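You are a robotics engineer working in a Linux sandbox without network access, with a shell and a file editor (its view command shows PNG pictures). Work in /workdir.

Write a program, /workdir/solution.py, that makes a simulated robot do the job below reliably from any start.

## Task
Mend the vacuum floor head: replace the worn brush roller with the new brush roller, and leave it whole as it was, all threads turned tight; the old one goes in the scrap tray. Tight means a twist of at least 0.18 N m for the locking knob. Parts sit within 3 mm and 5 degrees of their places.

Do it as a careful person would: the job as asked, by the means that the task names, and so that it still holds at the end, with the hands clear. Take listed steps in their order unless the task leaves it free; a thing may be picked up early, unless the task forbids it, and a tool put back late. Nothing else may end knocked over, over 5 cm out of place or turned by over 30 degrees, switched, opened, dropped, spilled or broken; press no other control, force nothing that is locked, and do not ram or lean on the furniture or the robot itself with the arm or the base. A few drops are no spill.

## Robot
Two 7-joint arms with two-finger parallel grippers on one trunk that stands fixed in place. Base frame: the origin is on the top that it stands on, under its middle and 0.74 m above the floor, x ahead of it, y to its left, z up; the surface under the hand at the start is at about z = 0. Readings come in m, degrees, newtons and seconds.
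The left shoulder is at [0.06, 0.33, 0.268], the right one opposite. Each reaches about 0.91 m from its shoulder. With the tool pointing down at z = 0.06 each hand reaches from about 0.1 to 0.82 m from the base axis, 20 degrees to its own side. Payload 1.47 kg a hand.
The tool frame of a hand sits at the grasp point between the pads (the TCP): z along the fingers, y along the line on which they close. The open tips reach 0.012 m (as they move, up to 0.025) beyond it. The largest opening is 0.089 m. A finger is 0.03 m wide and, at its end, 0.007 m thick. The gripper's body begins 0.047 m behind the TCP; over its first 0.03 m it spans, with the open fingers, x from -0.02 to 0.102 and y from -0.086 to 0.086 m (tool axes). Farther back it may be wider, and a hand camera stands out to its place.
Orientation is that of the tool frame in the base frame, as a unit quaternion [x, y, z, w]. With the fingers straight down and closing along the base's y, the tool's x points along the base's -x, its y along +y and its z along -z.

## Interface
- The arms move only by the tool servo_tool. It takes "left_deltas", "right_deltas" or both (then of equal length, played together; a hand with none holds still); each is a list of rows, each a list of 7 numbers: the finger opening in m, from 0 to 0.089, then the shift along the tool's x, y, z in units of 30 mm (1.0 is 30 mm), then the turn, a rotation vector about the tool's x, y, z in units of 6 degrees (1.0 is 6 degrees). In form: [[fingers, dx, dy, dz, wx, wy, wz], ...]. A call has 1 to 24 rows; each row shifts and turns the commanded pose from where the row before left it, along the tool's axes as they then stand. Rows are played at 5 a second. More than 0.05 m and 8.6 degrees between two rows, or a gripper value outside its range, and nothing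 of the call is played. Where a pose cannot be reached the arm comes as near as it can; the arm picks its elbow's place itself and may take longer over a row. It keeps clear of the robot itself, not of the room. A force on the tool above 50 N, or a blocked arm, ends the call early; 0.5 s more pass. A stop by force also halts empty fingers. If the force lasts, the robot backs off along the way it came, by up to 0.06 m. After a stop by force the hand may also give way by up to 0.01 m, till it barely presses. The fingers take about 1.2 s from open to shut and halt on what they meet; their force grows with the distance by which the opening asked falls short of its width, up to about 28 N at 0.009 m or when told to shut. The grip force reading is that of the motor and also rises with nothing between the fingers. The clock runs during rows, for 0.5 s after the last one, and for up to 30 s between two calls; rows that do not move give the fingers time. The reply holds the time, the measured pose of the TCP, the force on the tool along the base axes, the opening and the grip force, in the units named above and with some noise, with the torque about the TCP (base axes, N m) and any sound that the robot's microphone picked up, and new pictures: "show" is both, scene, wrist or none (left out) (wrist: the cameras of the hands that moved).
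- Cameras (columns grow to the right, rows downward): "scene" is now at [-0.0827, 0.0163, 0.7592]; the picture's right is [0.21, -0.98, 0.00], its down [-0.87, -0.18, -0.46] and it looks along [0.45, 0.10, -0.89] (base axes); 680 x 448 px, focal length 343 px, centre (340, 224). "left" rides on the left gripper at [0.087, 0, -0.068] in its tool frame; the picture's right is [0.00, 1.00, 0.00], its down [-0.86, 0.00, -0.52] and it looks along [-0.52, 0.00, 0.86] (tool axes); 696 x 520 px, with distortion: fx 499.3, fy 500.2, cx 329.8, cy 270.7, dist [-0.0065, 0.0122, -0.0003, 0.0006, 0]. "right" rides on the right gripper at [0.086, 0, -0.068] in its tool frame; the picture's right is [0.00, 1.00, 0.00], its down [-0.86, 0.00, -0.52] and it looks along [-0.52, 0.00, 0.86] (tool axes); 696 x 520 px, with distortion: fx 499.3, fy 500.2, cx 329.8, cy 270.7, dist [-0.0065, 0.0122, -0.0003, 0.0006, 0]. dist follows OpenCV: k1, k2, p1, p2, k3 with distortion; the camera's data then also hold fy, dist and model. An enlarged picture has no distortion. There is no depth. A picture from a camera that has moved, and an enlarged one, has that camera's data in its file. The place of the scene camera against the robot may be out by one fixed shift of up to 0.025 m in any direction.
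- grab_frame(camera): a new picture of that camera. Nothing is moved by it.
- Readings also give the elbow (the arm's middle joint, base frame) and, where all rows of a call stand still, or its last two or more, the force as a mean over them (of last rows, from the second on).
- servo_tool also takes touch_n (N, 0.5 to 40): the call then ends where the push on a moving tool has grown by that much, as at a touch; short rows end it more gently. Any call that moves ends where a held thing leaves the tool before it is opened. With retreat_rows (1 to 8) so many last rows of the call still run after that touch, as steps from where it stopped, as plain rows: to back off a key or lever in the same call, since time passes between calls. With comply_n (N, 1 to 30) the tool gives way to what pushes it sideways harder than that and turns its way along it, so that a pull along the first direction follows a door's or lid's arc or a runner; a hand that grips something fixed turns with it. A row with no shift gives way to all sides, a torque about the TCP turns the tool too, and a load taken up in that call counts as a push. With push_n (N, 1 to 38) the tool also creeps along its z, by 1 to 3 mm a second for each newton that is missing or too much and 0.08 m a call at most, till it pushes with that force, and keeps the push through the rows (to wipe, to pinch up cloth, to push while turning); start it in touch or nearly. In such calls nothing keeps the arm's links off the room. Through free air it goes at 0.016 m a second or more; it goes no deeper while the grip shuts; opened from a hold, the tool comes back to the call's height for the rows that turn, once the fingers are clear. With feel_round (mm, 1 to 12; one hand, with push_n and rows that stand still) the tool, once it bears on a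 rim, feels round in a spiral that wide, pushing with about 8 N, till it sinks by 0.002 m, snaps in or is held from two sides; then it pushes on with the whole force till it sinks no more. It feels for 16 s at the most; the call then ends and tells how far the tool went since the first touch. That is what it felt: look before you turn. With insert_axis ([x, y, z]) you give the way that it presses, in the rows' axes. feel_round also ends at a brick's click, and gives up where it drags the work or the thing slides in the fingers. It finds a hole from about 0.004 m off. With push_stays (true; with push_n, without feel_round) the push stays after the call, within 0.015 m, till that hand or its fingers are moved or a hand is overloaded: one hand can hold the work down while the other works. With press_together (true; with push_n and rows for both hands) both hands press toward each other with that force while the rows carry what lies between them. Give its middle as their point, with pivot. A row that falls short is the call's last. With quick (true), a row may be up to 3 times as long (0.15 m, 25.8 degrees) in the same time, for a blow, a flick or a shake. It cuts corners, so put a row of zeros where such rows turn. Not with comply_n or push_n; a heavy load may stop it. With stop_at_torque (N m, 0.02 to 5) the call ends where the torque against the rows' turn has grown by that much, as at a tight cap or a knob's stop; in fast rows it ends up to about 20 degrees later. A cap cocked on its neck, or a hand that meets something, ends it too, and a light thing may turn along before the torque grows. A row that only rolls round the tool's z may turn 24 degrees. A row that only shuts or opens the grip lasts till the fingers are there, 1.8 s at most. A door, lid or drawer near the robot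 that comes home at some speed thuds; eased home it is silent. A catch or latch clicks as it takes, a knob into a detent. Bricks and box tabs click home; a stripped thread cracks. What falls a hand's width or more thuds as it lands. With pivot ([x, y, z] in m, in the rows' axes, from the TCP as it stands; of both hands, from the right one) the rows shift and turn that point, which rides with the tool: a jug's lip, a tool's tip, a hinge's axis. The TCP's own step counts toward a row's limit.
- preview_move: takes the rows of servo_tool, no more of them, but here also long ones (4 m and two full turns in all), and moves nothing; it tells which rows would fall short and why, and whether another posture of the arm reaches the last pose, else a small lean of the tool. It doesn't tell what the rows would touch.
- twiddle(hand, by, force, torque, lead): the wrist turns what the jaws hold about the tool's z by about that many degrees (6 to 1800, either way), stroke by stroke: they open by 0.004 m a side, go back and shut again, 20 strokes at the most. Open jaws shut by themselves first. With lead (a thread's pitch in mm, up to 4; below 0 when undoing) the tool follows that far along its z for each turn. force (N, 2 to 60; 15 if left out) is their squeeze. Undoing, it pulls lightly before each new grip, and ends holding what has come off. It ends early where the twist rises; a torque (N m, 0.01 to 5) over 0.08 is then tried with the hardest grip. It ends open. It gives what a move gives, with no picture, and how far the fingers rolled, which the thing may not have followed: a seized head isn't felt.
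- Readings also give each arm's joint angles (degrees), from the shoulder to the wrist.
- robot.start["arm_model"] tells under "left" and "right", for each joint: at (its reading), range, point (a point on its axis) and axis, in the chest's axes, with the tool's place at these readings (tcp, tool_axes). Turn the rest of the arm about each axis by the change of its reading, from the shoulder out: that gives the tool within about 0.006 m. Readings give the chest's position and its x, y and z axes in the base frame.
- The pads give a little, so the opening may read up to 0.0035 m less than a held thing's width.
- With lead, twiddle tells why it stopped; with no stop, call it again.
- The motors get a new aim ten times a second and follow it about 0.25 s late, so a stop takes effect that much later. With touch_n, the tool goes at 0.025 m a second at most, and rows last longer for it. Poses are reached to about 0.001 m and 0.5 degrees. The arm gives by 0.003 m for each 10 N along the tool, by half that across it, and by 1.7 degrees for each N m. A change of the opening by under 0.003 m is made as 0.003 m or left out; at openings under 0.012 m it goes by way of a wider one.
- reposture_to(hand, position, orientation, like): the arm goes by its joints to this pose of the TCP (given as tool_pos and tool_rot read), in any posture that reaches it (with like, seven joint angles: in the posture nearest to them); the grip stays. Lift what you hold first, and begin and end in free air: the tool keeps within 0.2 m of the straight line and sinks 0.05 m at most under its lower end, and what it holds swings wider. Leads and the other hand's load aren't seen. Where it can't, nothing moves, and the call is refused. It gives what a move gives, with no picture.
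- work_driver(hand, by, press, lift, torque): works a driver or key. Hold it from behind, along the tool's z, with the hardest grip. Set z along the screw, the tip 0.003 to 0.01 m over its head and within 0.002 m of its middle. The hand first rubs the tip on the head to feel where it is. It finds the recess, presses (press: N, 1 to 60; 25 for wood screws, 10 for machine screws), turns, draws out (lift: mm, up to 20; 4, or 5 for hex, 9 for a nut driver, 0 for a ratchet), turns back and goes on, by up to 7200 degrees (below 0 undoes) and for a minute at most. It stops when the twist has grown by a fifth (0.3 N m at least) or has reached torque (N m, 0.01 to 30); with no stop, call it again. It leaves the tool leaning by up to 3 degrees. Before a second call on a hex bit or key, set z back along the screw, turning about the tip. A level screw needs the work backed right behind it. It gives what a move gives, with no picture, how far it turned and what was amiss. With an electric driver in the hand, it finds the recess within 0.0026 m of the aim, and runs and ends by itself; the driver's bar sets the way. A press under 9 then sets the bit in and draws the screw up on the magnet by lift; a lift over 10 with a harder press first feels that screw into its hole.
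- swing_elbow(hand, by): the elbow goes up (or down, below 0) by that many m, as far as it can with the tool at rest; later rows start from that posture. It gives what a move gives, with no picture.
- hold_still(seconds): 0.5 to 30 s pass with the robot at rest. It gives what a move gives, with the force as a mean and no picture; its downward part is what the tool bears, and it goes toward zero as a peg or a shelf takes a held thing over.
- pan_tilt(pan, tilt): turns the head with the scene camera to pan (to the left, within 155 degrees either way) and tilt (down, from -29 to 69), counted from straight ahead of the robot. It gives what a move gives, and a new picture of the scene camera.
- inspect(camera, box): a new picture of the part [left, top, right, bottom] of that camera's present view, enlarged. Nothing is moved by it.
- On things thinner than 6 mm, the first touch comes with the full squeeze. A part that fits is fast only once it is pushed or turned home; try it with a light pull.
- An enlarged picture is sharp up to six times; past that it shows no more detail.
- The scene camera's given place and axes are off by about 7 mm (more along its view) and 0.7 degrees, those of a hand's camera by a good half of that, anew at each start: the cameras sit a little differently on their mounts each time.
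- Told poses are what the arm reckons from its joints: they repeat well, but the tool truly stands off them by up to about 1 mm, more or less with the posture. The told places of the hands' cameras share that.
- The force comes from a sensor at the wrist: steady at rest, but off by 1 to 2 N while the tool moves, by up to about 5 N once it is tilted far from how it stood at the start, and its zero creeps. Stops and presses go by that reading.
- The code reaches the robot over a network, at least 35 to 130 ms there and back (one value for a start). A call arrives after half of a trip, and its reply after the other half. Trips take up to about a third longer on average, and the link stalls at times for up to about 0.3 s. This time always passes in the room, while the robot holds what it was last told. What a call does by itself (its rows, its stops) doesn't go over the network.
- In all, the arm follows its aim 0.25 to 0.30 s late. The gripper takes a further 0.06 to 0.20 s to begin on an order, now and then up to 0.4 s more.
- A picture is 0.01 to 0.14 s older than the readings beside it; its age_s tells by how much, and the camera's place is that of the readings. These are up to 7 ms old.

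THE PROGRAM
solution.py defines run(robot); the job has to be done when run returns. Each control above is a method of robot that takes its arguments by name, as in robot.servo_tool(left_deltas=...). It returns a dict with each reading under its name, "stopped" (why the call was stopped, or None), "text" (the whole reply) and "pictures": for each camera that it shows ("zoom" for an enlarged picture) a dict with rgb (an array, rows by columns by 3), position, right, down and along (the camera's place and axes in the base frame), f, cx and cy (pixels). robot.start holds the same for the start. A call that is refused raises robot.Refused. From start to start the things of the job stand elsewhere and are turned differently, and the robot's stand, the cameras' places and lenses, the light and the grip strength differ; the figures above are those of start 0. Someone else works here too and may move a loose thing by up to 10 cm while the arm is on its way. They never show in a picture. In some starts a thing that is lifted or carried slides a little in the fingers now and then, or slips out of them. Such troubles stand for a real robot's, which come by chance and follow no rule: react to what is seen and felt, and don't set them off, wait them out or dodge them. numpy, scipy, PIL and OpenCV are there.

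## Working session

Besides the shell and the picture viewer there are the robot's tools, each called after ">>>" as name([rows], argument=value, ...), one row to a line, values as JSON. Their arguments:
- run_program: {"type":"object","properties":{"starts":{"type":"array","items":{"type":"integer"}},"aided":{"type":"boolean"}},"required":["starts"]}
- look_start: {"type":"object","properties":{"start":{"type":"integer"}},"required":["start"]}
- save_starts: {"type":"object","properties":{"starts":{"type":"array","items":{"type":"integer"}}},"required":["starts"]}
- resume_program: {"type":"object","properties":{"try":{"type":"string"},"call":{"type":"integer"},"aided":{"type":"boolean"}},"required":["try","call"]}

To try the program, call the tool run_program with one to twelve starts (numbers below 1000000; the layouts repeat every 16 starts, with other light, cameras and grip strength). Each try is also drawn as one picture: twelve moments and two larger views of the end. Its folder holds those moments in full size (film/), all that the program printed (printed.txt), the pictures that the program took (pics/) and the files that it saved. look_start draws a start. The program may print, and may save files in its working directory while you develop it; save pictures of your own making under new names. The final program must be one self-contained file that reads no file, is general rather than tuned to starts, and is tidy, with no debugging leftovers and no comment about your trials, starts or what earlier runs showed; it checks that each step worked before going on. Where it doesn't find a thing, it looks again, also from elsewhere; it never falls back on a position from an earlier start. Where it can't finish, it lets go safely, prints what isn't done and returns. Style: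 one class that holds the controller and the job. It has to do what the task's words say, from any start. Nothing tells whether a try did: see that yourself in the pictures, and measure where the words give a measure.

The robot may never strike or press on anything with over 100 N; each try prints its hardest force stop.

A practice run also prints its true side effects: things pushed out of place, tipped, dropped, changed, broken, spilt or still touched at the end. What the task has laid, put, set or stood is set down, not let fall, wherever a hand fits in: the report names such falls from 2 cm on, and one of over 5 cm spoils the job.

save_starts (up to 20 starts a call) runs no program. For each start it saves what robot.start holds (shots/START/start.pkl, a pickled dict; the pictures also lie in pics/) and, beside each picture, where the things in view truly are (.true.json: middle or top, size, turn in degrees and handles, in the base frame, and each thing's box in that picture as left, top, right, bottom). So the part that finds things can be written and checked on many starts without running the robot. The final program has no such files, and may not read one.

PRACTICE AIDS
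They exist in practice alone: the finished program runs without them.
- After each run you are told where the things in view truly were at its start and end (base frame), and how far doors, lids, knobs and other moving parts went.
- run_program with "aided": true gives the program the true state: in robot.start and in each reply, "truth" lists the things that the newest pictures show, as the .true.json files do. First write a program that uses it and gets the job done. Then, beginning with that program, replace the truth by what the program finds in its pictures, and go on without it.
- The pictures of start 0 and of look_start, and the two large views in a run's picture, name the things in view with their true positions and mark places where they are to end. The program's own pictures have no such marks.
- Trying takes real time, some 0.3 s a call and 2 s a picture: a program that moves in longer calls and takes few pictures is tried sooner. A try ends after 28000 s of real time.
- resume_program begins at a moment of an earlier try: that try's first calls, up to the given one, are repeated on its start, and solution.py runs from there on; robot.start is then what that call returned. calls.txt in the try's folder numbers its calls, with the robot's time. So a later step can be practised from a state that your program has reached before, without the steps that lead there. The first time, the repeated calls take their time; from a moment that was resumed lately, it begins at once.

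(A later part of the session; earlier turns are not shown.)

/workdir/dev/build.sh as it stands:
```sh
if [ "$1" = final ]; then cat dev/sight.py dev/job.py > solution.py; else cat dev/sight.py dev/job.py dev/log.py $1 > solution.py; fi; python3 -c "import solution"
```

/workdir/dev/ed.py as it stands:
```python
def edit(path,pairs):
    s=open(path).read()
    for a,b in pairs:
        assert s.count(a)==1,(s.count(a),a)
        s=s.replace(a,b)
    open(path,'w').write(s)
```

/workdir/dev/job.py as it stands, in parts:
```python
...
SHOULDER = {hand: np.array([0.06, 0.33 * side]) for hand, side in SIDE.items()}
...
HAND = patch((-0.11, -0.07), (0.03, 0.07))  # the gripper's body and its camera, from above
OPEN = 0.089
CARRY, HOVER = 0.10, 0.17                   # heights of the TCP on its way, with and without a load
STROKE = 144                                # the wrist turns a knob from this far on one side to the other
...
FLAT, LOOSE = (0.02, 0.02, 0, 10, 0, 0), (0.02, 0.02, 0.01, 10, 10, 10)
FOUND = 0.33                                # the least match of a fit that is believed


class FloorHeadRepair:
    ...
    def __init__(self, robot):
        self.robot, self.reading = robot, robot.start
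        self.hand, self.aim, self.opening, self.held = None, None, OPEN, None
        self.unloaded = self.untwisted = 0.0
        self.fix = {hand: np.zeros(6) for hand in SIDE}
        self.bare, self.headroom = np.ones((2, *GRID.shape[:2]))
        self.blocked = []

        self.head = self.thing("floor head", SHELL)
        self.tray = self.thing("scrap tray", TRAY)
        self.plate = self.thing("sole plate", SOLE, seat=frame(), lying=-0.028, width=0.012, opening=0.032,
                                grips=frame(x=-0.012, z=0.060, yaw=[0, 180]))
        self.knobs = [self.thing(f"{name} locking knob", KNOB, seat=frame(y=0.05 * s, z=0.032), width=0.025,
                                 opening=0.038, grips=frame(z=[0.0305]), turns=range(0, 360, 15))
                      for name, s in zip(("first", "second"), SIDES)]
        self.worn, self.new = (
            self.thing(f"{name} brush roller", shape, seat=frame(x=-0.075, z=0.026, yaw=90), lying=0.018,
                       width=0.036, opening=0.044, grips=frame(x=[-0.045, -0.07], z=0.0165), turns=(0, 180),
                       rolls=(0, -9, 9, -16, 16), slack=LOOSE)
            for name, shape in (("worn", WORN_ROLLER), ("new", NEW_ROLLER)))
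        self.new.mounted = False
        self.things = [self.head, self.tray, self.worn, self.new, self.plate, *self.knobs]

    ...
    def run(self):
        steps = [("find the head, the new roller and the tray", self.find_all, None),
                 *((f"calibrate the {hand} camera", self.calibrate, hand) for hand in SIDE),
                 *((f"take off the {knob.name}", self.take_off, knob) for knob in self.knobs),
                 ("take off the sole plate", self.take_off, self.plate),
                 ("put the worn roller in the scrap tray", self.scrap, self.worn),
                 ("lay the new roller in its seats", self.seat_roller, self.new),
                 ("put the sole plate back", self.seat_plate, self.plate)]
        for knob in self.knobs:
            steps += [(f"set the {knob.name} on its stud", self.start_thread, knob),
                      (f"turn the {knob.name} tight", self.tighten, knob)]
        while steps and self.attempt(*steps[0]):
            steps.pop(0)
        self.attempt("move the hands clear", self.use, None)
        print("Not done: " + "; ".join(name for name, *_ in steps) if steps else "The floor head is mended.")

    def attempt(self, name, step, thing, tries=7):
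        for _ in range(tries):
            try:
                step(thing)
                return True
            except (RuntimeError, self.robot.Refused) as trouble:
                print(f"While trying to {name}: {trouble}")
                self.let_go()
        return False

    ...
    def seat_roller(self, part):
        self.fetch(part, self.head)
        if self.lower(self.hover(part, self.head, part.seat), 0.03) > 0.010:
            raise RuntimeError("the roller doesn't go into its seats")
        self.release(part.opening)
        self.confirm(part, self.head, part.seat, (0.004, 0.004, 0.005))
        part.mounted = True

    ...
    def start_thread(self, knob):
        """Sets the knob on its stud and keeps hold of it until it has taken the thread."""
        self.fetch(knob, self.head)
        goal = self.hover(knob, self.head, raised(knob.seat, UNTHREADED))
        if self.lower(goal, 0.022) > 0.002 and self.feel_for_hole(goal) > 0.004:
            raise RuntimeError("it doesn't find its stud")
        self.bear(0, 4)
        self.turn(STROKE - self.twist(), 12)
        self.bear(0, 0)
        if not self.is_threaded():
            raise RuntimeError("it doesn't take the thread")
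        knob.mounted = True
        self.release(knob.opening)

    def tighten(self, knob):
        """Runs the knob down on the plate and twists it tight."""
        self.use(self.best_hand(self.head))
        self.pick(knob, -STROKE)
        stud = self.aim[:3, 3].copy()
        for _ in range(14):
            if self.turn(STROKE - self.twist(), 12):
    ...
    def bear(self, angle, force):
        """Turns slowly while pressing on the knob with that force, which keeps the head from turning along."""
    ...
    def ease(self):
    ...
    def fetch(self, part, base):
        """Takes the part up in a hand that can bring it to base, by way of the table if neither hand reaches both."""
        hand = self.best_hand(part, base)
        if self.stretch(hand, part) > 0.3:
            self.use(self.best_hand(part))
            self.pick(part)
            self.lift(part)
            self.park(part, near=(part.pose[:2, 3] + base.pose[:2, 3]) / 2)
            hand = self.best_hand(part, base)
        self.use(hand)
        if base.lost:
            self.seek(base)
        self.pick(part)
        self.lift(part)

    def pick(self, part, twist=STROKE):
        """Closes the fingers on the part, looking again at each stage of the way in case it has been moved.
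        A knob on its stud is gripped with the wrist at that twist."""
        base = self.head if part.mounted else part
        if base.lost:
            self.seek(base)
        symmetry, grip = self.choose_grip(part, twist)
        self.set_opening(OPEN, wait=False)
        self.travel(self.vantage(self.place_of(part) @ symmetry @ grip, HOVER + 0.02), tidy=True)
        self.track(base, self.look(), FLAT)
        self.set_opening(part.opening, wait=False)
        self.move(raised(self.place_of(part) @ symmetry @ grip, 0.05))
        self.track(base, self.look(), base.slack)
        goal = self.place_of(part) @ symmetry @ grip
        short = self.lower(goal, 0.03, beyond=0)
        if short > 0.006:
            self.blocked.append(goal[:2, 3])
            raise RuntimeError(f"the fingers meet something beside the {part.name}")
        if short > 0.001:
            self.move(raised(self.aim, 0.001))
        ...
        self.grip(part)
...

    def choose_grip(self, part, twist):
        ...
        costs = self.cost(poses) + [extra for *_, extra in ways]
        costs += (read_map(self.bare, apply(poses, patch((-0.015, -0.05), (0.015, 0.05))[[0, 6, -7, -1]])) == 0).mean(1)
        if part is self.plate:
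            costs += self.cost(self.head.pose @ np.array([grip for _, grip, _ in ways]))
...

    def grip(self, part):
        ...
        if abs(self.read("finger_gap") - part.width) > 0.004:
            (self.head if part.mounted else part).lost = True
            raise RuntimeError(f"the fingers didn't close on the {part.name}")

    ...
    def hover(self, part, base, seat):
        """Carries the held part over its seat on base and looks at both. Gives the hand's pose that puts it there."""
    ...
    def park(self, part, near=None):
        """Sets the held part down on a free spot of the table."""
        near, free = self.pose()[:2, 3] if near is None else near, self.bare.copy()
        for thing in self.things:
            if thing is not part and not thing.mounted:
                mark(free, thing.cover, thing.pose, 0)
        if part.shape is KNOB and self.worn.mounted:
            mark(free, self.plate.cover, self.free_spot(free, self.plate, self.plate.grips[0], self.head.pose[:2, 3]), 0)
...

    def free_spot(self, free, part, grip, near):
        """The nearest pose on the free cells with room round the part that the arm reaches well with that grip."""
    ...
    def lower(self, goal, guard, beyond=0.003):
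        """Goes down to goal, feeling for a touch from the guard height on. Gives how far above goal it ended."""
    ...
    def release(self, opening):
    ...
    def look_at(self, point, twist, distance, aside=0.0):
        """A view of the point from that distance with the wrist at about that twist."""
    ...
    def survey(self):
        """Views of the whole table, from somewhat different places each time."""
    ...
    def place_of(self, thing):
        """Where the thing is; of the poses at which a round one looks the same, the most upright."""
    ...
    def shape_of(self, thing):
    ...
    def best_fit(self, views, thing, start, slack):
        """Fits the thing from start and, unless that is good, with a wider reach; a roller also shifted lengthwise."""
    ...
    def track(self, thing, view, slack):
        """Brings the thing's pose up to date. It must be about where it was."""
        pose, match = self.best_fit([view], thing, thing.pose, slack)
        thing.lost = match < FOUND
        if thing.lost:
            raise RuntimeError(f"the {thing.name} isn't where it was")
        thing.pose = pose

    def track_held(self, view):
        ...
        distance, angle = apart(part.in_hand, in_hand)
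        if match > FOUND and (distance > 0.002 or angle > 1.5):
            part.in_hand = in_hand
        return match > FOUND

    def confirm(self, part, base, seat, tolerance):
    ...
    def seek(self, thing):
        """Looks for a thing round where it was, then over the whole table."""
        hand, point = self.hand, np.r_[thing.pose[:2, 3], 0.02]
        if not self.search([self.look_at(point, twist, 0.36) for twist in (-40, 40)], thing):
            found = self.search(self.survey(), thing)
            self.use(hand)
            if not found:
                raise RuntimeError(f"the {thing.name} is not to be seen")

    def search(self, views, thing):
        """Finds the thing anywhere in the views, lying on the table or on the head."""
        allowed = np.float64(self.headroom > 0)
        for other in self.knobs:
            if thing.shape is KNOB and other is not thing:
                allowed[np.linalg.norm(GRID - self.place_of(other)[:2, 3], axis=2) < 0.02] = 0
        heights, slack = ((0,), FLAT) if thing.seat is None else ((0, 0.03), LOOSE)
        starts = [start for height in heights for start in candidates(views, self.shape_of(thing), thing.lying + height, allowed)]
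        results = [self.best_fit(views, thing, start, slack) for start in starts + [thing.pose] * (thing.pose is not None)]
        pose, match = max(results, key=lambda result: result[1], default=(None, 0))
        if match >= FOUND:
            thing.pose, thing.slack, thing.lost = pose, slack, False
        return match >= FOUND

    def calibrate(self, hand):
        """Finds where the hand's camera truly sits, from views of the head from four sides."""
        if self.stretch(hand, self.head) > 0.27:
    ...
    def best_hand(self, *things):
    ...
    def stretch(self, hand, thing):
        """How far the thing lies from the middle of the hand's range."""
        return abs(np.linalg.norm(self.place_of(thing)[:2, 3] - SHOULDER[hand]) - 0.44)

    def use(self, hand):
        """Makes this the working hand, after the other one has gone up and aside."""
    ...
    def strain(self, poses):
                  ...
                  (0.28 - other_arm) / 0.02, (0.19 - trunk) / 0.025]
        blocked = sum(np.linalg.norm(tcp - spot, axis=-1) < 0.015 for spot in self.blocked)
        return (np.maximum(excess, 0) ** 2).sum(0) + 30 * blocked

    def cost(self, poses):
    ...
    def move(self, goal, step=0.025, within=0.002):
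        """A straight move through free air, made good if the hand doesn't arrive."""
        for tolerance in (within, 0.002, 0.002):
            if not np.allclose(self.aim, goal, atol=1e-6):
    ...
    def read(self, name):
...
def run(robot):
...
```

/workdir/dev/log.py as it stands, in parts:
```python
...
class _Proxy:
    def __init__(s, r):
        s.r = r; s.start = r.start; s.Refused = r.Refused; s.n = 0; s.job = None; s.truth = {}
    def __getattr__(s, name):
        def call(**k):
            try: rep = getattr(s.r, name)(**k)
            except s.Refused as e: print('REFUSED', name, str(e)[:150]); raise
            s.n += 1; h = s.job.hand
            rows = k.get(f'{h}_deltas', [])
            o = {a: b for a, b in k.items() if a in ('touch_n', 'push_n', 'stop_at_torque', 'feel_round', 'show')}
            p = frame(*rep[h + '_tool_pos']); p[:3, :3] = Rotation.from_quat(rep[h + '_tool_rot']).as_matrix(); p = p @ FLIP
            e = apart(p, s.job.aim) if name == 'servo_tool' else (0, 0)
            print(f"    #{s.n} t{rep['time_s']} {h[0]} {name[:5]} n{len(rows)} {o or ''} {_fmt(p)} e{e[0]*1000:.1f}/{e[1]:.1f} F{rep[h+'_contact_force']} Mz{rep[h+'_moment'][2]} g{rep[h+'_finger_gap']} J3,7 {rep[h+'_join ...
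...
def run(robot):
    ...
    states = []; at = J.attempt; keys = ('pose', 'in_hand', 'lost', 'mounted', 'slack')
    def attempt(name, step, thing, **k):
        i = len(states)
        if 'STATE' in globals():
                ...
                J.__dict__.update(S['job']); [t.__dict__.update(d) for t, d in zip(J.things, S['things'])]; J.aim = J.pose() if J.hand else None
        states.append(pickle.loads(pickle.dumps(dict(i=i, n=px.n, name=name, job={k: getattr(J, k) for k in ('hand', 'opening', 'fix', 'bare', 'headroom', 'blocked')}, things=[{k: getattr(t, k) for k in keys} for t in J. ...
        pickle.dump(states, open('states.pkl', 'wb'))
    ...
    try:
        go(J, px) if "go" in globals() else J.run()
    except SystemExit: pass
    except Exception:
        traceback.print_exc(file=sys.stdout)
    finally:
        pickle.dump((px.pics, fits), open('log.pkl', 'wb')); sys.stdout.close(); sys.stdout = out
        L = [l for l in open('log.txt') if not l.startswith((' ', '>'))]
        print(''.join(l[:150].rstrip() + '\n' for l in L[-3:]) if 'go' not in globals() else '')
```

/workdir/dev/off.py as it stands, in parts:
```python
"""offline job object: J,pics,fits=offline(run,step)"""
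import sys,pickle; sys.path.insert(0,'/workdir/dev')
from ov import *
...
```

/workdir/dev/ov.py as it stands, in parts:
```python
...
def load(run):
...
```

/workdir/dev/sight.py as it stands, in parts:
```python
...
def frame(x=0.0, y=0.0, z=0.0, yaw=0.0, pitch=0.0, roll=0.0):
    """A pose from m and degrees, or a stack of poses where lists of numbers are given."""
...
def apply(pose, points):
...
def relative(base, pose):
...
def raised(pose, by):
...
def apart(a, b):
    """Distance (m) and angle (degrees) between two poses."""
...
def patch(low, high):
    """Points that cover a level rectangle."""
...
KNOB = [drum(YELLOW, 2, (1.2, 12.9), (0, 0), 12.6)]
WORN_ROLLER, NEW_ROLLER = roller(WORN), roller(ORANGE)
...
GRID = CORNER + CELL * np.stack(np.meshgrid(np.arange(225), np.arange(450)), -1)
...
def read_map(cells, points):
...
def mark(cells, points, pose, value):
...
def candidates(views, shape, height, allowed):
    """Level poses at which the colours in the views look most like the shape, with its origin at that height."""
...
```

```bash
cd /workdir && cat > /tmp/e.py <<'EOF'
import sys; sys.path.insert(0,'/workdir/dev')
from ed import edit
edit('dev/job.py',[
("OPEN = 0.089\n","FINGERS = np.array([[0, -0.023, 0], [0, 0.023, 0]])\nOPEN = 0.089\n"),
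("        self.blocked = []\n","        self.blocked = []                   # (hand, point) where a finger couldn't go in this step\n"),
("grips=frame(x=[-0.045, -0.07], z=0.0165), turns=(0, 180),","grips=frame(x=[-0.045, -0.07], z=height), turns=(0, 180),"),
("""for name, shape in (("worn", WORN_ROLLER), ("new", NEW_ROLLER)))""","""for name, shape, height in (("worn", WORN_ROLLER, 0.0195), ("new", NEW_ROLLER, 0.0165)))"""),
("""self.seat_plate, self.plate)]
        for knob in self.knobs:
            steps += [(f"set the {knob.name} on its stud", self.start_thread, knob),
                      (f"turn the {knob.name} tight", self.tighten, knob)]
""","""self.seat_plate, self.plate),
                 *((f"screw the {knob.name} on tight", self.screw_on, knob) for knob in self.knobs)]
"""),
("""    def attempt(self, name, step, thing, tries=7):
        for _ in range(tries):
            try:
                step(thing)
""","""    def attempt(self, name, step, subject, tries=8):
        self.blocked = []
        for _ in range(tries):
            try:
                for thing in self.things:
                    if thing.lost and subject:
                        self.seek(thing)
                step(subject)
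"""),
("""        if self.lower(self.hover(part, self.head, part.seat), 0.03) > 0.010:
""","""        goal = self.hover(part, self.head, raised(part.seat, 0.0035))
        if all(self.lower(goal @ frame(x=0.0013 * n), 0.025, beyond=0) > 0.007 for n in (0, 1, -1, 2, -2)):
"""),
("""        knob.mounted = True
        self.release(knob.opening)

    def tighten(self, knob):
        \"\"\"Runs the knob down on the plate and twists it tight.\"\"\"
        self.use(self.best_hand(self.head))
        self.pick(knob, -STROKE)
        stud = self.aim[:3, 3].copy()
""","""        knob.mounted, self.held = True, None

    def screw_on(self, knob):
        \"\"\"Runs the knob down on the plate and twists it tight.\"\"\"
        if knob.mounted:
            self.use(self.best_hand(self.head, knob))
            self.pick(knob, -STROKE)
        else:
            self.start_thread(knob)
        stud = np.r_[self.aim[:2, 3], (knob.seat @ knob.grips[0])[2, 3]]
"""),
("""        self.use(hand)
        if base.lost:
            self.seek(base)
        self.pick(part)
""","""        self.use(hand)
        self.pick(part)
"""),
("""        if base.lost:
            self.seek(base)
        symmetry, grip""","""        symmetry, grip"""),
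("""            self.blocked.append(goal[:2, 3])
            raise RuntimeError(f"the fingers meet""","""            self.shun(goal)
            raise RuntimeError(f"the fingers meet"""),
("""        costs += (read_map(self.bare, apply(poses, patch((-0.015, -0.05), (0.015, 0.05))[[0, 6, -7, -1]])) == 0).mean(1)
""","""        footprint = patch((-0.018, -part.opening / 2 - 0.016), (0.018, part.opening / 2 + 0.016))
        costs += 10 * (read_map(self.free_cells(part), apply(poses, footprint)) == 0).mean(1)
"""),
("""            (self.head if part.mounted else part).lost = True
""","""            self.head.lost, part.lost = part.mounted, True
"""),
("""        near, free = self.pose()[:2, 3] if near is None else near, self.bare.copy()
        for thing in self.things:
            if thing is not part and not thing.mounted:
                mark(free, thing.cover, thing.pose, 0)
""","""        near, free = self.pose()[:2, 3] if near is None else near, self.free_cells(part)
"""),
("""    def free_spot(self""","""    def free_cells(self, part):
        \"\"\"The cells of bare table on which nothing but the part lies now.\"\"\"
        free = self.bare.copy()
        for thing in self.things:
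            if thing is not part and not thing.mounted:
                mark(free, thing.cover, thing.pose, 0)
        return free

    def free_spot(self"""),
("""        \"\"\"Brings the thing's pose up to date. It must be about where it was.\"\"\"
        pose, match = self.best_fit([view], thing, thing.pose, slack)
        thing.lost = match < FOUND
""","""        \"\"\"Brings the thing's pose up to date. It must be about where it was; if just there, a weak match will do.\"\"\"
        pose, match = self.best_fit([view], thing, thing.pose, slack)
        thing.lost = match < (FOUND if apart(pose, thing.pose)[0] > 0.003 else WEAK)
"""),
("FOUND = 0.33                                # the least match of a fit that is believed\n",
 "WEAK, FOUND, SURE = 0.2, 0.33, 0.55         # matches of a fit\n"),
("""        if match > FOUND and (distance > 0.002 or angle > 1.5):
            part.in_hand = in_hand
        return match > FOUND
""","""        if match > SURE and (distance > 0.002 or angle > 1.5):
            part.in_hand = in_hand
        return match > WEAK
"""),
("""        hand, point = self.hand, np.r_[thing.pose[:2, 3], 0.02]
        if not self.search([self.look_at(point, twist, 0.36) for twist in (-40, 40)], thing):
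            found = self.search(self.survey(), thing)
            self.use(hand)
            if not found:
                raise RuntimeError(f"the {thing.name} is not to be seen")
""","""        self.use(self.best_hand(thing))
        views = [self.look_at(np.r_[self.place_of(thing)[:2, 3], 0.02], twist, 0.36) for twist in (-40, 40)]
        if not self.search(views, thing) and not self.search(self.survey(), thing):
            raise RuntimeError(f"the {thing.name} is not to be seen")
        if thing.seat is not None:
            x, y, z = abs(relative(self.head.pose @ thing.seat, thing.pose)[:3, 3])
            thing.mounted = max(x, y) < 0.004 and z < (0.009 if thing.shape is KNOB else 0.004)
"""),
("""        allowed = np.float64(self.headroom > 0)
        for other in self.knobs:
            if thing.shape is KNOB and other is not thing:
                allowed[np.linalg.norm(GRID - self.place_of(other)[:2, 3], axis=2) < 0.02] = 0
        heights, slack = ((0,), FLAT) if thing.seat is None else ((0, 0.03), LOOSE)
        starts = [start for height in heights for start in candidates(views, self.shape_of(thing), thing.lying + height, allowed)]
        results = [self.best_fit(views, thing, start, slack) for start in starts + [thing.pose] * (thing.pose is not None)]
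""","""        heights, slack = ((0,), FLAT) if thing.seat is None else ((0, 0.03), LOOSE)
        starts = [start for height in heights
                  for start in candidates(views, self.shape_of(thing), thing.lying + height, self.headroom > 0)]
        if thing.pose is not None:
            starts.append(thing.pose if thing.seat is None else self.head.pose @ thing.seat)
        results = [self.best_fit(views, thing, start, slack) for start in starts]
        for twin in self.knobs:
            if thing.shape is KNOB and twin is not thing:
                results = [result for result in results if apart(result[0], self.place_of(twin))[0] > 0.015]
"""),
("""        self.use(hand)
        if self.head.lost:
            self.seek(self.head)
""","""        self.use(hand)
"""),
("""        \"\"\"How far the thing lies from the middle of the hand's range.\"\"\"
        return abs(np.linalg.norm(self.place_of(thing)[:2, 3] - SHOULDER[hand]) - 0.44)
""","""        \"\"\"How far the thing lies from the middle of the hand's range; more near the other arm and after failures.\"\"\"
        place = self.place_of(thing)[:2, 3]
        own, other = np.linalg.norm(place - SHOULDER[hand] * [[1, 1], [1, -1]], axis=1)
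        failures = sum(which == hand and np.linalg.norm(place - spot) < 0.12 for which, spot in self.blocked)
        return abs(own - 0.44) + 4 * max(0.22 - other, 0) + 0.03 * failures

    def shun(self, pose):
        self.blocked += [(self.hand, finger[:2]) for finger in apply(pose, FINGERS)]
"""),
("""        blocked = sum(np.linalg.norm(tcp - spot, axis=-1) < 0.015 for spot in self.blocked)
        return (np.maximum(excess, 0) ** 2).sum(0) + 30 * blocked
""","""        fingers = apply(poses, FINGERS)[..., :2]
        blocked = sum((np.linalg.norm(fingers - spot, axis=-1) < 0.012).sum(-1) for _, spot in self.blocked)
        return (np.maximum(excess, 0) ** 2).sum(0) + 15 * blocked
"""),
("""        \"\"\"A straight move through free air, made good if the hand doesn't arrive.\"\"\"
""","""        \"\"\"A straight move through free air, made good if the hand doesn't arrive. High up, near the goal will do.\"\"\"
"""),
("""        self.blocked.append(goal[:2, 3])
        raise RuntimeError("the hand doesn't get there")
""","""        if self.aim[2, 3] < CARRY - 0.005 or apart(self.aim, goal)[0] > 0.05:
            self.shun(goal)
            raise RuntimeError("the hand doesn't get there")
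"""),
])
edit('dev/log.py',[
("""        def call(**k):
            try:""","""        def call(**k):
            J = s.job; key = f'{J.hand}_deltas'; drop = False
            if 'DROP' in globals() and J.held and list(k) == [key] and s.drops < DROP[1] and J.held.name.endswith(DROP[2]):
                r = k[key]; length = sum(np.linalg.norm(x[1:4]) * 0.03 for x in r)
                if J.pose()[2, 3] > 0.055 and s.rng.random() < DROP[0] * (length + 0.05 * (length > 0.02)):
                    i = s.rng.integers(len(r)); k = {key: (r[:i] + [[0.06, *x[1:]] for x in r[i:i + 2]] + [[0.06, 0, 0, 0, 0, 0, 0]] * 2)[:24]}; drop = True; s.drops += 1
                    print('DROP', J.held.name)
            try:"""),
("            s.n += 1;","            if drop: rep['stopped'] = 'the held thing left the tool'\n            s.n += 1;"),
("s.truth = {}\n","s.truth = {}; s.drops = 0; s.rng = np.random.default_rng(int(r.start['pictures']['scene']['rgb'].sum()) if 'scene' in r.start.get('pictures', {}) else 0)\n"),
("""        go(J, px) if "go" in globals() else J.run()
""","""        go(J, px) if "go" in globals() else J.run()
        if 'AUDIT' in globals():
            for knob in J.knobs:
                if not knob.mounted: continue
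                J.use(J.best_hand(J.head, knob)); J.pick(knob, 0); T = []
                J.bear(0, 12)
                for _ in range(9): J.bear(-3, 13); T.append(round(J.untwisted - J.read('moment')[2], 2))
                J.ease(); J.release(knob.opening); print('  AUDIT', T)
"""),
("'blocked')}","'blocked')}"),
("    def attempt(name, step, thing, **k):\n        i = len(states)","    def attempt(name, step, thing, **k):\n        i = len(states)"),
])
EOF
python3 /tmp/e.py && echo "AUDIT=1" > dev/xa.py && printf "DROP=(0.6,3,('knob','roller','plate'))\nAUDIT=1\n" > dev/xd.py && sh dev/build.sh dev/xd.py; python3 - <<'EOF'
import pickle
s=pickle.load(open('/workdir/shots/0/start.pkl','rb')); print(list(s['pictures']))
EOF
```

```text
['scene', 'right', 'left']
```

```bash
cd /workdir && cat > /tmp/e.py <<'EOF'
import sys; sys.path.insert(0,'/workdir/dev')
from ed import edit
edit('dev/job.py',[
("""        if thing.pose is not None:
            starts.append(thing.pose if thing.seat is None else self.head.pose @ thing.seat)
""","""        if thing.lost:
            starts.append(thing.pose if thing.seat is None else self.head.pose @ thing.seat)
"""),
])
EOF
python3 /tmp/e.py && sh dev/build.sh dev/xd.py
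```

```text
(no output)
```

>>> run_program(starts=[4,6,8,9,10,12,13,14,15,3], aided=true)

```text
start 4: the program ran to its end; ended at 1014 s after 553 calls; force stops 0; side effects: none; picture: runs/028_start4/film.png
truly, at the start (base frame, m): vacuum floor head middle [0.332, 0.113, 0.024], turned -100.0 degrees; new brush roller middle [0.311, 0.447, 0.022], turned 131.0 degrees; sole plate middle [0.299, 0.119, 0.037], turned -100.0 degrees; locking knob middle [0.353, 0.16, 0.039], turned -100.0 degrees; locking knob middle [0.336, 0.062, 0.039], turned -100.0 degrees; worn brush roller middle [0.27, 0.124, 0.026], turned -100.0 degrees; scrap tray top [0.4, -0.26, 0.004], turned -90.0 degrees; brush rest middle [0.373, 0.338, 0.013], turned -89.0 degrees; leaflet middle [0.632, 0.208, 0.133], turned -100.0 degrees; motor filters box middle [0.43, 0.64, 0.07], turned -78.0 degrees; scrap tray middle [0.4, -0.26, 0.015], turned -90.0 degrees
truly, at the end (base frame, m): vacuum floor head middle [0.331, 0.111, 0.024], turned -101.0 degrees; new brush roller middle [0.269, 0.123, 0.026], turned -101.0 degrees; sole plate middle [0.297, 0.117, 0.037], turned -101.0 degrees; locking knob middle [0.155, 0.128, 0.012], turned -158.0 degrees; locking knob middle [0.333, 0.059, 0.039], turned -105.0 degrees; worn brush roller middle [0.4, -0.264, 0.022], turned -180.0 degrees; scrap tray top [0.4, -0.26, 0.004], turned -90.0 degrees; brush rest middle [0.373, 0.338, 0.013], turned -89.0 degrees; leaflet middle [0.632, 0.208, 0.133], turned -100.0 degrees; scrap tray middle [0.4, -0.26, 0.015], turned -90.0 degrees; motor filters box middle [0.43, 0.64, 0.07], turned -78.0 degrees
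REFUSED reposture_to it found no way there; nothing moved
While trying to screw the second locking knob on tight: the second locking knob has been moved
Not done: screw the second locking knob on tight

start 6: the program ran to its end; ended at 572 s after 322 calls; force stops 0; side effects: none; picture: runs/028_start6/film.png
truly, at the start (base frame, m): vacuum floor head middle [0.2, 0.099, 0.024], turned -66.0 degrees; new brush roller middle [0.341, 0.471, 0.018], turned 148.0 degrees; sole plate middle [0.17, 0.085, 0.037], turned -66.0 degrees; locking knob middle [0.191, 0.15, 0.039], turned -66.0 degrees; locking knob middle [0.232, 0.059, 0.039], turned -66.0 degrees; worn brush roller middle [0.143, 0.073, 0.026], turned -66.0 degrees; scrap tray top [0.3, -0.26, 0.004], turned -90.0 degrees; leaflet middle [0.574, 0.087, 0.133], turned -89.0 degrees; motor filters box middle [0.33, 0.64, 0.07], turned -78.0 degrees; brush rest middle [0.29, 0.335, 0.013], turned -90.0 degrees
truly, at the end (base frame, m): vacuum floor head middle [0.202, 0.099, 0.024], turned -62.0 degrees; new brush roller middle [0.341, 0.471, 0.018], turned 148.0 degrees; sole plate middle [0.32, -0.07, 0.009], turned 23.0 degrees; locking knob middle [0.347, 0.19, 0.007], turned 105.0 degrees; locking knob middle [0.381, 0.109, 0.007], turned -22.0 degrees; worn brush roller middle [0.347, -0.179, 0.018], turned 6.0 degrees; scrap tray top [0.3, -0.261, 0.004], turned -91.0 degrees; motor filters box middle [0.33, 0.64, 0.07], turned -78.0 degrees; wheel wax tin lid middle [0.31, -0.42, 0.027], turned -90.0 degrees; wheel wax tin middle [0.31, -0.42, 0.013], turned -90.0 degrees; brush rest middle [0.29, 0.335, 0.013], turned -90.0 degrees
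While trying to put the worn roller in the scrap tray: the worn brush roller has been moved
While trying to put the worn roller in the scrap tray: the worn brush roller slipped out of the fingers
Not done: put the worn roller in the scrap tray; lay the new roller in its seats; put the sole plate back; screw the first locking knob on tight; scre

start 8: the program ran to its end; ended at 491 s after 273 calls; force stops 0; side effects: none; picture: runs/028_start8/film.png
truly, at the start (base frame, m): vacuum floor head middle [0.313, -0.375, 0.024], turned -55.0 degrees; new brush roller middle [0.241, 0.099, 0.022], turned 84.0 degrees; sole plate middle [0.285, -0.394, 0.037], turned -55.0 degrees; locking knob middle [0.294, -0.327, 0.039], turned -55.0 degrees; locking knob middle [0.352, -0.409, 0.039], turned -55.0 degrees; worn brush roller middle [0.261, -0.411, 0.026], turned -55.0 degrees; scrap tray top [0.35, -0.61, 0.004], turned -90.0 degrees; brush rest middle [0.275, 0.002, 0.013], turned -60.0 degrees; motor filters box middle [0.38, 0.29, 0.07], turned -78.0 degrees; leaflet middle [0.585, -0.307, 0.133], turned -91.0 degrees; wheel wax tin lid middle [0.36, -0.77, 0.027], turned -90.0 degrees; wheel wax tin middle [0.36, -0.77, 0.013], turned -90.0 degrees
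truly, at the end (base frame, m): vacuum floor head middle [0.31, -0.376, 0.024], turned -50.0 degrees; new brush roller middle [0.241, 0.099, 0.022], turned 84.0 degrees; sole plate middle [0.284, -0.397, 0.037], turned -50.0 degrees; locking knob middle [0.324, -0.275, 0.012], turned 157.0 degrees; locking knob middle [0.381, -0.196, 0.007], turned -26.0 degrees; worn brush roller middle [0.261, -0.416, 0.026], turned -50.0 degrees; scrap tray top [0.35, -0.61, 0.004], turned -90.0 degrees; motor filters box middle [0.38, 0.29, 0.07], turned -78.0 degrees; leaflet middle [0.585, -0.307, 0.133], turned -91.0 degrees; scrap tray middle [0.35, -0.61, 0.015], turned -90.0 degrees
While trying to take off the second locking knob: the second locking knob isn't where it was
While trying to take off the second locking knob: the second locking knob isn't where it was
Not done: take off the second locking knob; take off the sole plate; put the worn roller in the scrap tray; lay the new roller in its seats; put the s

start 9: the program ran to its end; ended at 579 s after 334 calls; force stops 0; side effects: none; picture: runs/028_start9/film.png
truly, at the start (base frame, m): vacuum floor head middle [0.25, 0.099, 0.024], turned -114.0 degrees; new brush roller middle [0.486, 0.497, 0.018], turned -17.0 degrees; sole plate middle [0.219, 0.113, 0.037], turned -114.0 degrees; locking knob middle [0.282, 0.14, 0.039], turned -114.0 degrees; locking knob middle [0.241, 0.048, 0.039], turned -114.0 degrees; worn brush roller middle [0.192, 0.125, 0.026], turned -114.0 degrees; scrap tray top [0.4, -0.26, 0.004], turned -90.0 degrees; motor filters box middle [0.43, 0.64, 0.07], turned -78.0 degrees; brush rest middle [0.39, 0.335, 0.013], turned -90.0 degrees; scrap tray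 middle [0.4, -0.26, 0.015], turned -90.0 degrees; leaflet middle [0.628, 0.155, 0.133], turned -90.0 degrees
truly, at the end (base frame, m): vacuum floor head middle [0.25, 0.1, 0.024], turned -112.0 degrees; new brush roller middle [0.486, 0.497, 0.018], turned -17.0 degrees; sole plate middle [0.404, -0.059, 0.009], turned 60.0 degrees; locking knob middle [0.445, 0.14, 0.007], turned 90.0 degrees; locking knob middle [0.219, -0.1, 0.007], turned 85.0 degrees; worn brush roller middle [0.416, -0.284, 0.022], turned 177.0 degrees; scrap tray top [0.401, -0.266, 0.004], turned -91.0 degrees; motor filters box middle [0.43, 0.64, 0.07], turned -78.0 degrees; wheel wax tin lid middle [0.41, -0.42, 0.027], turned -90.0 degrees; wheel wax tin middle [0.41, -0.42, 0.013], turned -90.0 degrees; brush rest middle [0.39, 0.335, 0.013], turned -90.0 degrees
While trying to put the worn roller in the scrap tray: the worn brush roller has been moved
While trying to put the worn roller in the scrap tray: the worn brush roller has been moved
Not done: put the worn roller in the scrap tray; lay the new roller in its seats; put the sole plate back; screw the first locking knob on tight; scre

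start 10: the program ran to its end; ended at 965 s after 514 calls; force stops 0; side effects: none; picture: runs/028_start10/film.png
truly, at the start (base frame, m): vacuum floor head middle [0.193, 0.066, 0.024], turned -86.0 degrees; new brush roller middle [0.355, 0.421, 0.018], turned 173.0 degrees; sole plate middle [0.16, 0.063, 0.037], turned -86.0 degrees; locking knob middle [0.202, 0.117, 0.039], turned -86.0 degrees; locking knob middle [0.209, 0.017, 0.039], turned -86.0 degrees; worn brush roller middle [0.13, 0.061, 0.026], turned -86.0 degrees; scrap tray top [0.35, -0.31, 0.004], turned -90.0 degrees; leaflet middle [0.484, -0.032, 0.133], turned -89.0 degrees; brush rest middle [0.34, 0.285, 0.013], turned -90.0 degrees; motor filters box middle [0.38, 0.59, 0.07], turned -78.0 degrees; scrap tray middle [0.35, -0.31, 0.015], turned -90.0 degrees
truly, at the end (base frame, m): vacuum floor head middle [0.194, 0.065, 0.024], turned -83.0 degrees; new brush roller middle [0.133, 0.057, 0.026], turned 97.0 degrees; sole plate middle [0.161, 0.062, 0.037], turned -84.0 degrees; locking knob middle [0.333, 0.108, 0.007], turned -158.0 degrees; locking knob middle [0.268, -0.116, 0.007], turned 48.0 degrees; worn brush roller middle [0.349, -0.307, 0.022], turned 1.0 degrees; scrap tray top [0.35, -0.31, 0.004], turned -90.0 degrees; motor filters box middle [0.38, 0.59, 0.07], turned -78.0 degrees; wheel wax tin lid middle [0.36, -0.47, 0.027], turned -90.0 degrees; wheel wax tin middle [0.36, -0.47, 0.013], turned -90.0 degrees; scrap tray middle [0.35, -0.31, 0.015], turned -90.0 degrees
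While trying to screw the first locking knob on tight: it doesn't take the thread
While trying to screw the first locking knob on tight: it doesn't take the thread
Not done: screw the first locking knob on tight; screw the second locking knob on tight

start 12: the program ran to its end; ended at 1048 s after 563 calls; force stops 0; side effects: none; picture: runs/028_start12/film.png
truly, at the start (base frame, m): vacuum floor head middle [0.248, 0.191, 0.024], turned -99.0 degrees; new brush roller middle [0.416, 0.541, 0.021], turned -167.0 degrees; sole plate middle [0.215, 0.196, 0.037], turned -99.0 degrees; locking knob middle [0.268, 0.238, 0.039], turned -99.0 degrees; locking knob middle [0.252, 0.139, 0.039], turned -99.0 degrees; worn brush roller middle [0.185, 0.201, 0.026], turned -99.0 degrees; scrap tray top [0.43, 0.115, 0.004], turned 180.0 degrees; scrap tray middle [0.43, 0.115, 0.015], turned 180.0 degrees; brush rest middle [0.358, 0.456, 0.013], turned -104.0 degrees; leaflet middle [0.627, 0.239, 0.133], turned -83.0 degrees; motor filters box middle [0.43, 0.74, 0.07], turned -78.0 degrees; wheel wax tin lid middle [0.41, -0.32, 0.027], turned -90.0 degrees; wheel wax tin middle [0.41, -0.32, 0.013], turned -90.0 degrees
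truly, at the end (base frame, m): vacuum floor head middle [0.244, 0.191, 0.024], turned -98.0 degrees; new brush roller middle [0.183, 0.2, 0.026], turned -98.0 degrees; sole plate middle [0.212, 0.197, 0.037], turned -98.0 degrees; locking knob middle [0.264, 0.239, 0.039], turned -51.0 degrees; locking knob middle [0.25, 0.14, 0.039], turned 161.0 degrees; worn brush roller middle [0.437, 0.115, 0.022], turned -90.0 degrees; scrap tray top [0.43, 0.115, 0.004], turned 180.0 degrees; scrap tray middle [0.43, 0.115, 0.015], turned 180.0 degrees; brush rest middle [0.358, 0.456, 0.013], turned -104.0 degrees; leaflet middle [0.627, 0.239, 0.133], turned -83.0 degrees; motor filters box middle [0.43, 0.74, 0.07], turned -78.0 degrees
While trying to lay the new roller in its seats: the new brush roller slipped out of the fingers
While trying to lay the new roller in its seats: the roller doesn't go into its seats
The floor head is mended.

start 13: the program ran to its end; ended at 991 s after 531 calls; force stops 0; side effects: none; picture: runs/028_start13/film.png
truly, at the start (base frame, m): vacuum floor head middle [0.252, 0.055, 0.024], turned -127.0 degrees; new brush roller middle [0.432, 0.421, 0.024], turned -81.0 degrees; sole plate middle [0.225, 0.075, 0.037], turned -127.0 degrees; locking knob middle [0.292, 0.087, 0.039], turned -127.0 degrees; locking knob middle [0.232, 0.007, 0.039], turned -127.0 degrees; worn brush roller middle [0.201, 0.092, 0.026], turned -127.0 degrees; scrap tray top [0.4, -0.26, 0.004], turned -90.0 degrees; leaflet middle [0.557, 0.028, 0.133], turned -94.0 degrees; brush rest middle [0.422, 0.351, 0.013], turned -107.0 degrees; scrap tray middle [0.4, -0.26, 0.015], turned -90.0 degrees; motor filters box middle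 [0.43, 0.64, 0.07], turned -78.0 degrees; wheel wax tin lid middle [0.41, -0.42, 0.027], turned -90.0 degrees; wheel wax tin middle [0.41, -0.42, 0.013], turned -90.0 degrees
truly, at the end (base frame, m): vacuum floor head middle [0.25, 0.057, 0.024], turned -133.0 degrees; new brush roller middle [0.204, 0.099, 0.026], turned 47.0 degrees; sole plate middle [0.225, 0.08, 0.037], turned -133.0 degrees; locking knob middle [0.293, 0.085, 0.039], turned 86.0 degrees; locking knob middle [0.225, 0.011, 0.039], turned -18.0 degrees; worn brush roller middle [0.4, -0.265, 0.022], turned 180.0 degrees; scrap tray top [0.4, -0.26, 0.004], turned -90.0 degrees; leaflet middle [0.557, 0.028, 0.133], turned -94.0 degrees; brush rest middle [0.422, 0.351, 0.013], turned -107.0 degrees; scrap tray middle [0.4, -0.26, 0.015], turned -90.0 degrees; motor filters box middle [0.43, 0.64, 0.07], turned -78.0 degrees
DROP worn brush roller
While trying to put the worn roller in the scrap tray: the worn brush roller slipped out of the fingers
The floor head is mended.

start 14: the program ran to its end; ended at 1000 s after 515 calls; force stops 0; side effects: none; picture: runs/028_start14/film.png
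truly, at the start (base frame, m): vacuum floor head middle [0.257, 0.061, 0.024], turned -115.0 degrees; new brush roller middle [0.137, 0.444, 0.018], turned -9.0 degrees; sole plate middle [0.227, 0.075, 0.037], turned -115.0 degrees; locking knob middle [0.289, 0.101, 0.039], turned -115.0 degrees; locking knob middle [0.248, 0.01, 0.039], turned -115.0 degrees; worn brush roller middle [0.2, 0.087, 0.026], turned -115.0 degrees; scrap tray top [0.3, -0.26, 0.004], turned -90.0 degrees; leaflet middle [0.519, 0.176, 0.133], turned -90.0 degrees; brush rest middle [0.29, 0.335, 0.013], turned -90.0 degrees; scrap tray middle [0.3, -0.26, 0.015], turned -90.0 degrees; motor filters box middle [0.33, 0.64, 0.07], turned -78.0 degrees
truly, at the end (base frame, m): vacuum floor head middle [0.262, 0.058, 0.024], turned -118.0 degrees; new brush roller middle [0.207, 0.087, 0.026], turned 62.0 degrees; sole plate middle [0.233, 0.074, 0.037], turned -118.0 degrees; locking knob middle [0.296, 0.096, 0.039], turned 159.0 degrees; locking knob middle [0.249, 0.008, 0.039], turned 14.0 degrees; worn brush roller middle [0.301, -0.263, 0.022], turned -180.0 degrees; scrap tray top [0.3, -0.26, 0.004], turned -90.0 degrees; leaflet middle [0.519, 0.176, 0.133], turned -90.0 degrees; brush rest middle [0.29, 0.335, 0.013], turned -90.0 degrees; scrap tray middle [0.3, -0.26, 0.015], turned -90.0 degrees; motor filters box middle [0.33, 0.64, 0.07], turned -78.0 degrees
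DROP new brush roller
While trying to lay the new roller in its seats: the new brush roller slipped out of the fingers
The floor head is mended.

start 15: the program ran to its end; ended at 1028 s after 551 calls; force stops 0; side effects: none; picture: runs/028_start15/film.png
truly, at the start (base frame, m): vacuum floor head middle [0.222, 0.076, 0.024], turned -84.0 degrees; new brush roller middle [0.239, 0.408, 0.024], turned -117.0 degrees; sole plate middle [0.189, 0.073, 0.037], turned -84.0 degrees; locking knob middle [0.23, 0.127, 0.039], turned -84.0 degrees; locking knob middle [0.24, 0.028, 0.039], turned -84.0 degrees; worn brush roller middle [0.16, 0.07, 0.026], turned -84.0 degrees; scrap tray top [0.3, -0.26, 0.004], turned -90.0 degrees; leaflet middle [0.519, 0.218, 0.133], turned -90.0 degrees; brush rest middle [0.245, 0.34, 0.013], turned -78.0 degrees; scrap tray middle [0.3, -0.26, 0.015], turned -90.0 degrees
truly, at the end (base frame, m): vacuum floor head middle [0.219, 0.07, 0.024], turned -86.0 degrees; new brush roller middle [0.157, 0.065, 0.026], turned -86.0 degrees; sole plate middle [0.185, 0.067, 0.037], turned -86.0 degrees; locking knob middle [0.229, 0.121, 0.039], turned 131.0 degrees; locking knob middle [0.235, 0.021, 0.039], turned -163.0 degrees; worn brush roller middle [0.299, -0.255, 0.022], turned 0.0 degrees; scrap tray top [0.3, -0.26, 0.004], turned -90.0 degrees; brush rest middle [0.245, 0.34, 0.013], turned -78.0 degrees; leaflet middle [0.519, 0.218, 0.133], turned -90.0 degrees; motor filters box middle [0.33, 0.64, 0.07], turned -78.0 degrees; scrap tray middle [0.3, -0.26, 0.015], turned -90.0 degrees
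While trying to put the sole plate back: the sole plate slipped out of the fingers
While trying to screw the second locking knob on tight: the second locking knob isn't where it was
The floor head is mended.

start 3: the program ran to its end; ended at 965 s after 488 calls; force stops 0; side effects: none; picture: runs/028_start3/film.png
truly, at the start (base frame, m): vacuum floor head middle [0.308, 0.078, 0.024], turned -128.0 degrees; sole plate middle [0.282, 0.099, 0.037], turned -128.0 degrees; locking knob middle [0.349, 0.11, 0.039], turned -128.0 degrees; locking knob middle [0.287, 0.031, 0.039], turned -128.0 degrees; worn brush roller middle [0.258, 0.117, 0.026], turned -128.0 degrees; scrap tray top [0.35, -0.26, 0.004], turned -90.0 degrees; motor filters box middle [0.38, 0.64, 0.07], turned -78.0 degrees; brush rest middle [0.34, 0.335, 0.013], turned -90.0 degrees; scrap tray middle [0.35, -0.26, 0.015], turned -90.0 degrees; leaflet middle [0.622, 0.147, 0.133], turned -90.0 degrees; wheel wax tin lid middle [0.36, -0.42, 0.027], turned -90.0 degrees; wheel wax tin middle [0.36, -0.42, 0.013], turned -90.0 degrees
truly, at the end (base frame, m): vacuum floor head middle [0.302, 0.086, 0.024], turned -134.0 degrees; new brush roller middle [0.257, 0.129, 0.026], turned -134.0 degrees; sole plate middle [0.278, 0.108, 0.037], turned -133.0 degrees; locking knob middle [0.346, 0.113, 0.039], turned 117.0 degrees; locking knob middle [0.277, 0.041, 0.039], turned 85.0 degrees; worn brush roller middle [0.351, -0.263, 0.022], turned 180.0 degrees; scrap tray top [0.35, -0.26, 0.004], turned -90.0 degrees; brush rest middle [0.34, 0.332, 0.013], turned -92.0 degrees; leaflet middle [0.622, 0.147, 0.133], turned -90.0 degrees; scrap tray middle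 [0.35, -0.26, 0.015], turned -90.0 degrees; motor filters box middle [0.38, 0.64, 0.07], turned -78.0 degrees
DROP new brush roller
While trying to lay the new roller in its seats: the new brush roller slipped out of the fingers
The floor head is mended.
```

```bash
cd /workdir; for s in 4 6 8 9 10 12 13 14 15 3; do echo "== $s: $(grep -h DROP runs/028_start$s/log.txt | sed 's/DROP //; s/ locking//; s/ brush//' | tr '\n' ',')"; grep -h AUDIT runs/028_start$s/log.txt; done; for s in 6 9; do python3 dev/sum.py 028_start$s | sed -n '/put the worn/,$p' | grep -v '^ *$' | sed -E 's/( (wo|ne)\.[012][0-9])+/ ../g' | cut -c1-260 | head -14; done
```

```text
== 4: sole plate,sole plate,first knob,
  AUDIT [0.22, 0.16, 0.12, 0.13, 0.08, 0.05, 0.03, 0.02, 0.03]
== 6: sole plate,worn roller,
== 8: second knob,
== 9: sole plate,worn roller,
== 10: new roller,first knob,
== 12: sole plate,new roller,
  AUDIT [0.24, 0.18, 0.13, 0.07, 0.03, 0.03, 0.04, 0.03, 0.03]
  AUDIT [0.23, 0.25, 0.19, 0.14, 0.1, 0.08, 0.05, 0.04, 0.04]
== 13: sole plate,sole plate,worn roller,
  AUDIT [0.02, 0.19, 0.22, 0.21, 0.14, 0.1, 0.0, 0.02, 0.0]
  AUDIT [0.29, 0.2, 0.19, 0.14, 0.1, 0.07, 0.02, 0.04, 0.03]
== 14: worn roller,worn roller,new roller,
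  AUDIT [0.06, 0.09, 0.25, 0.25, 0.21, 0.14, 0.1, 0.06, 0.01]
  AUDIT [0.13, 0.09, 0.03, 0.16, 0.3, 0.28, 0.21, 0.18, 0.14]
== 15: new roller,sole plate,
  AUDIT [0.22, 0.17, 0.08, 0.1, 0.06, -0.01, 0.04, 0.04, 0.02]
  AUDIT [0.15, 0.13, 0.04, 0.13, 0.27, 0.25, 0.2, 0.14, 0.11]
== 3: new roller,
  AUDIT [0.12, 0.21, 0.25, 0.2, 0.12, 0.09, 0.05, 0.03, 0.04]
  AUDIT [0.06, -0.04, 0.18, 0.32, 0.37, 0.29, 0.2, 0.21, 0.14]
#229 t422.0 R put the worn roller in the: pick@229 he.68 he.68 he.70 s-0.4 he.57 he.57 hover@241 
   #241 DROP worn R
   #242 !! put the worn roller in the tray: the worn R slipped out of the fingers
      seek@244 wo.67[2 -1 2] wo.70[2 -1 2] wo.68[2 -1 3] wo.65[2 -1 2] .. wo.37[14 -0 5] .. wo.31 wo.34[14 -0 6] wo.68[2 -1 3] .. wo.67[2 -1 2] .. wo.68[2 -1 3] .. wo.68[2 -1 3] .. wo.68[2 -1 2] .. wo.69[2 -1 2] wo.67[2 -1 3] wo.67[2 -1 2] wo.68[2 -1 3] wo.34[
   #256 !! put the worn roller in the tray: the worn R has been moved
      pick@258 wo.75[5 -1 5] .. wo.83[2 -2 8] s0.2 wo.79[1 -2 5] 
   #266 !! put the worn roller in the tray: the worn R has been moved
      pick@268 wo.69[4 -1 5] wo.69[4 -1 5] wo.69[4 -1 5] wo.68[14 -1 5] wo.40[-14 -1 6] wo.68[14 -1 5] .. wo.40[32 -0 5] wo.85[2 -2 8] s0.1 wo.78[1 -2 5] 
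   #276 !! put the worn roller in the tray: the worn R has been moved
      pick@278 wo.72[4 -1 5] wo.86[2 -2 8] s0 wo.79[1 -2 5] 
   #286 !! put the worn roller in the tray: the worn R has been moved
      pick@288 wo.75[4 -1 5] wo.32 wo.86[2 -2 9] s-0.2 wo.88[1 -1 5] 
   #296 !! put the worn roller in the tray: the worn R has been moved
      pick@298 wo.65[3 -1 5] wo.66[3 -1 5] wo.65[3 -1 5] wo.65[14 -1 4] wo.30 wo.65[14 -1 4] .. wo.46[32 -0 4] wo.86[1 -1 8] s0.5 wo.90[1 -2 4] 
#238 t431.1 R put the worn roller in the: pick@238 
   #240 REFUSED reposture_to it found no way there; nothing moved
      he.90 he.88 s-0.5 he.62 he.42 hover@254 
   #254 DROP worn R
   #255 !! put the worn roller in the tray: the worn R slipped out of the fingers
      seek@257 wo.67 wo.54 wo.52 wo.57 .. wo.55 .. wo.35[31 -1 2] wo.30 wo.60 wo.58 wo.30 wo.54 wo.38[31 -1 2] wo.55 .. wo.56 .. wo.56 wo.53 wo.61 wo.59 wo.58 .. wo.57 wo.38[31 -1 2] .. wo.35[29 2 18] wo.49[12 -1 14] wo.48[12 -1 14] .. wo.59 .. wo.56 .. wo.58 
   #269 !! put the worn roller in the tray: the worn R has been moved
      pick@271 wo.58[26 -2 11] wo.65[26 -2 11] wo.64[14 -1 12] wo.51[26 -2 11] wo.62[-2 -0 14] wo.51[26 -2 11] .. wo.49[27 -2 11] wo.52[30 -2 9] wo.58[20 -2 9] wo.66[18 -3 20] .. wo.41[4 -2 22] wo.32 .. s-0.6 wo.57[18 -3 14] wo.55[18 -3 14] wo.55[-0 -2 18] wo.
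   #279 !! put the worn roller in the tray: the worn R has been moved
      pick@281 wo.55[29 -2 13] wo.54[29 -2 13] wo.69[14 -2 14] wo.54[29 -2 13] wo.63[4 -1 16] wo.54[29 -2 13] .. wo.42[29 -2 13] wo.64[16 -2 14] wo.73[18 -3 20] s-0.3 wo.57[16 -3 14] wo.61[18 -3 14] wo.72[-1 -3 20] 
   #289 !! put the worn roller in the tray: the worn R has been moved
      pick@291 wo.59[3 -2 19] wo.48[3 -1 19] wo.45[-3 -1 21] wo.59[14 -2 17] .. wo.59[14 -2 17] .. wo.59[43 -4 11] .. wo.56[33 -4 16] .. wo.65[17 -3 18] wo.44[62 -5 12] wo.40[-0 -3 23] wo.39[73 -6 11] s0.1 wo.58[15 -3 14] wo.57[18 -3 14] wo.71[-1 -2 19] 
   #299 !! put the worn roller in the tray: the worn R has been moved
      pick@301 wo.60[3 -2 19] wo.58[3 -2 19] wo.57[-4 -2 20] wo.53[12 -3 17] .. wo.49[41 -4 11] .. wo.51[42 -4 11] wo.47[4 -4 18] wo.47[4 -4 18] .. wo.47[4 -4 18] .. wo.49[56 -5 11] s-0.1 .. wo.41[39 -5 10] .. wo.36[27 -3 6] .. wo.30 .. 
```

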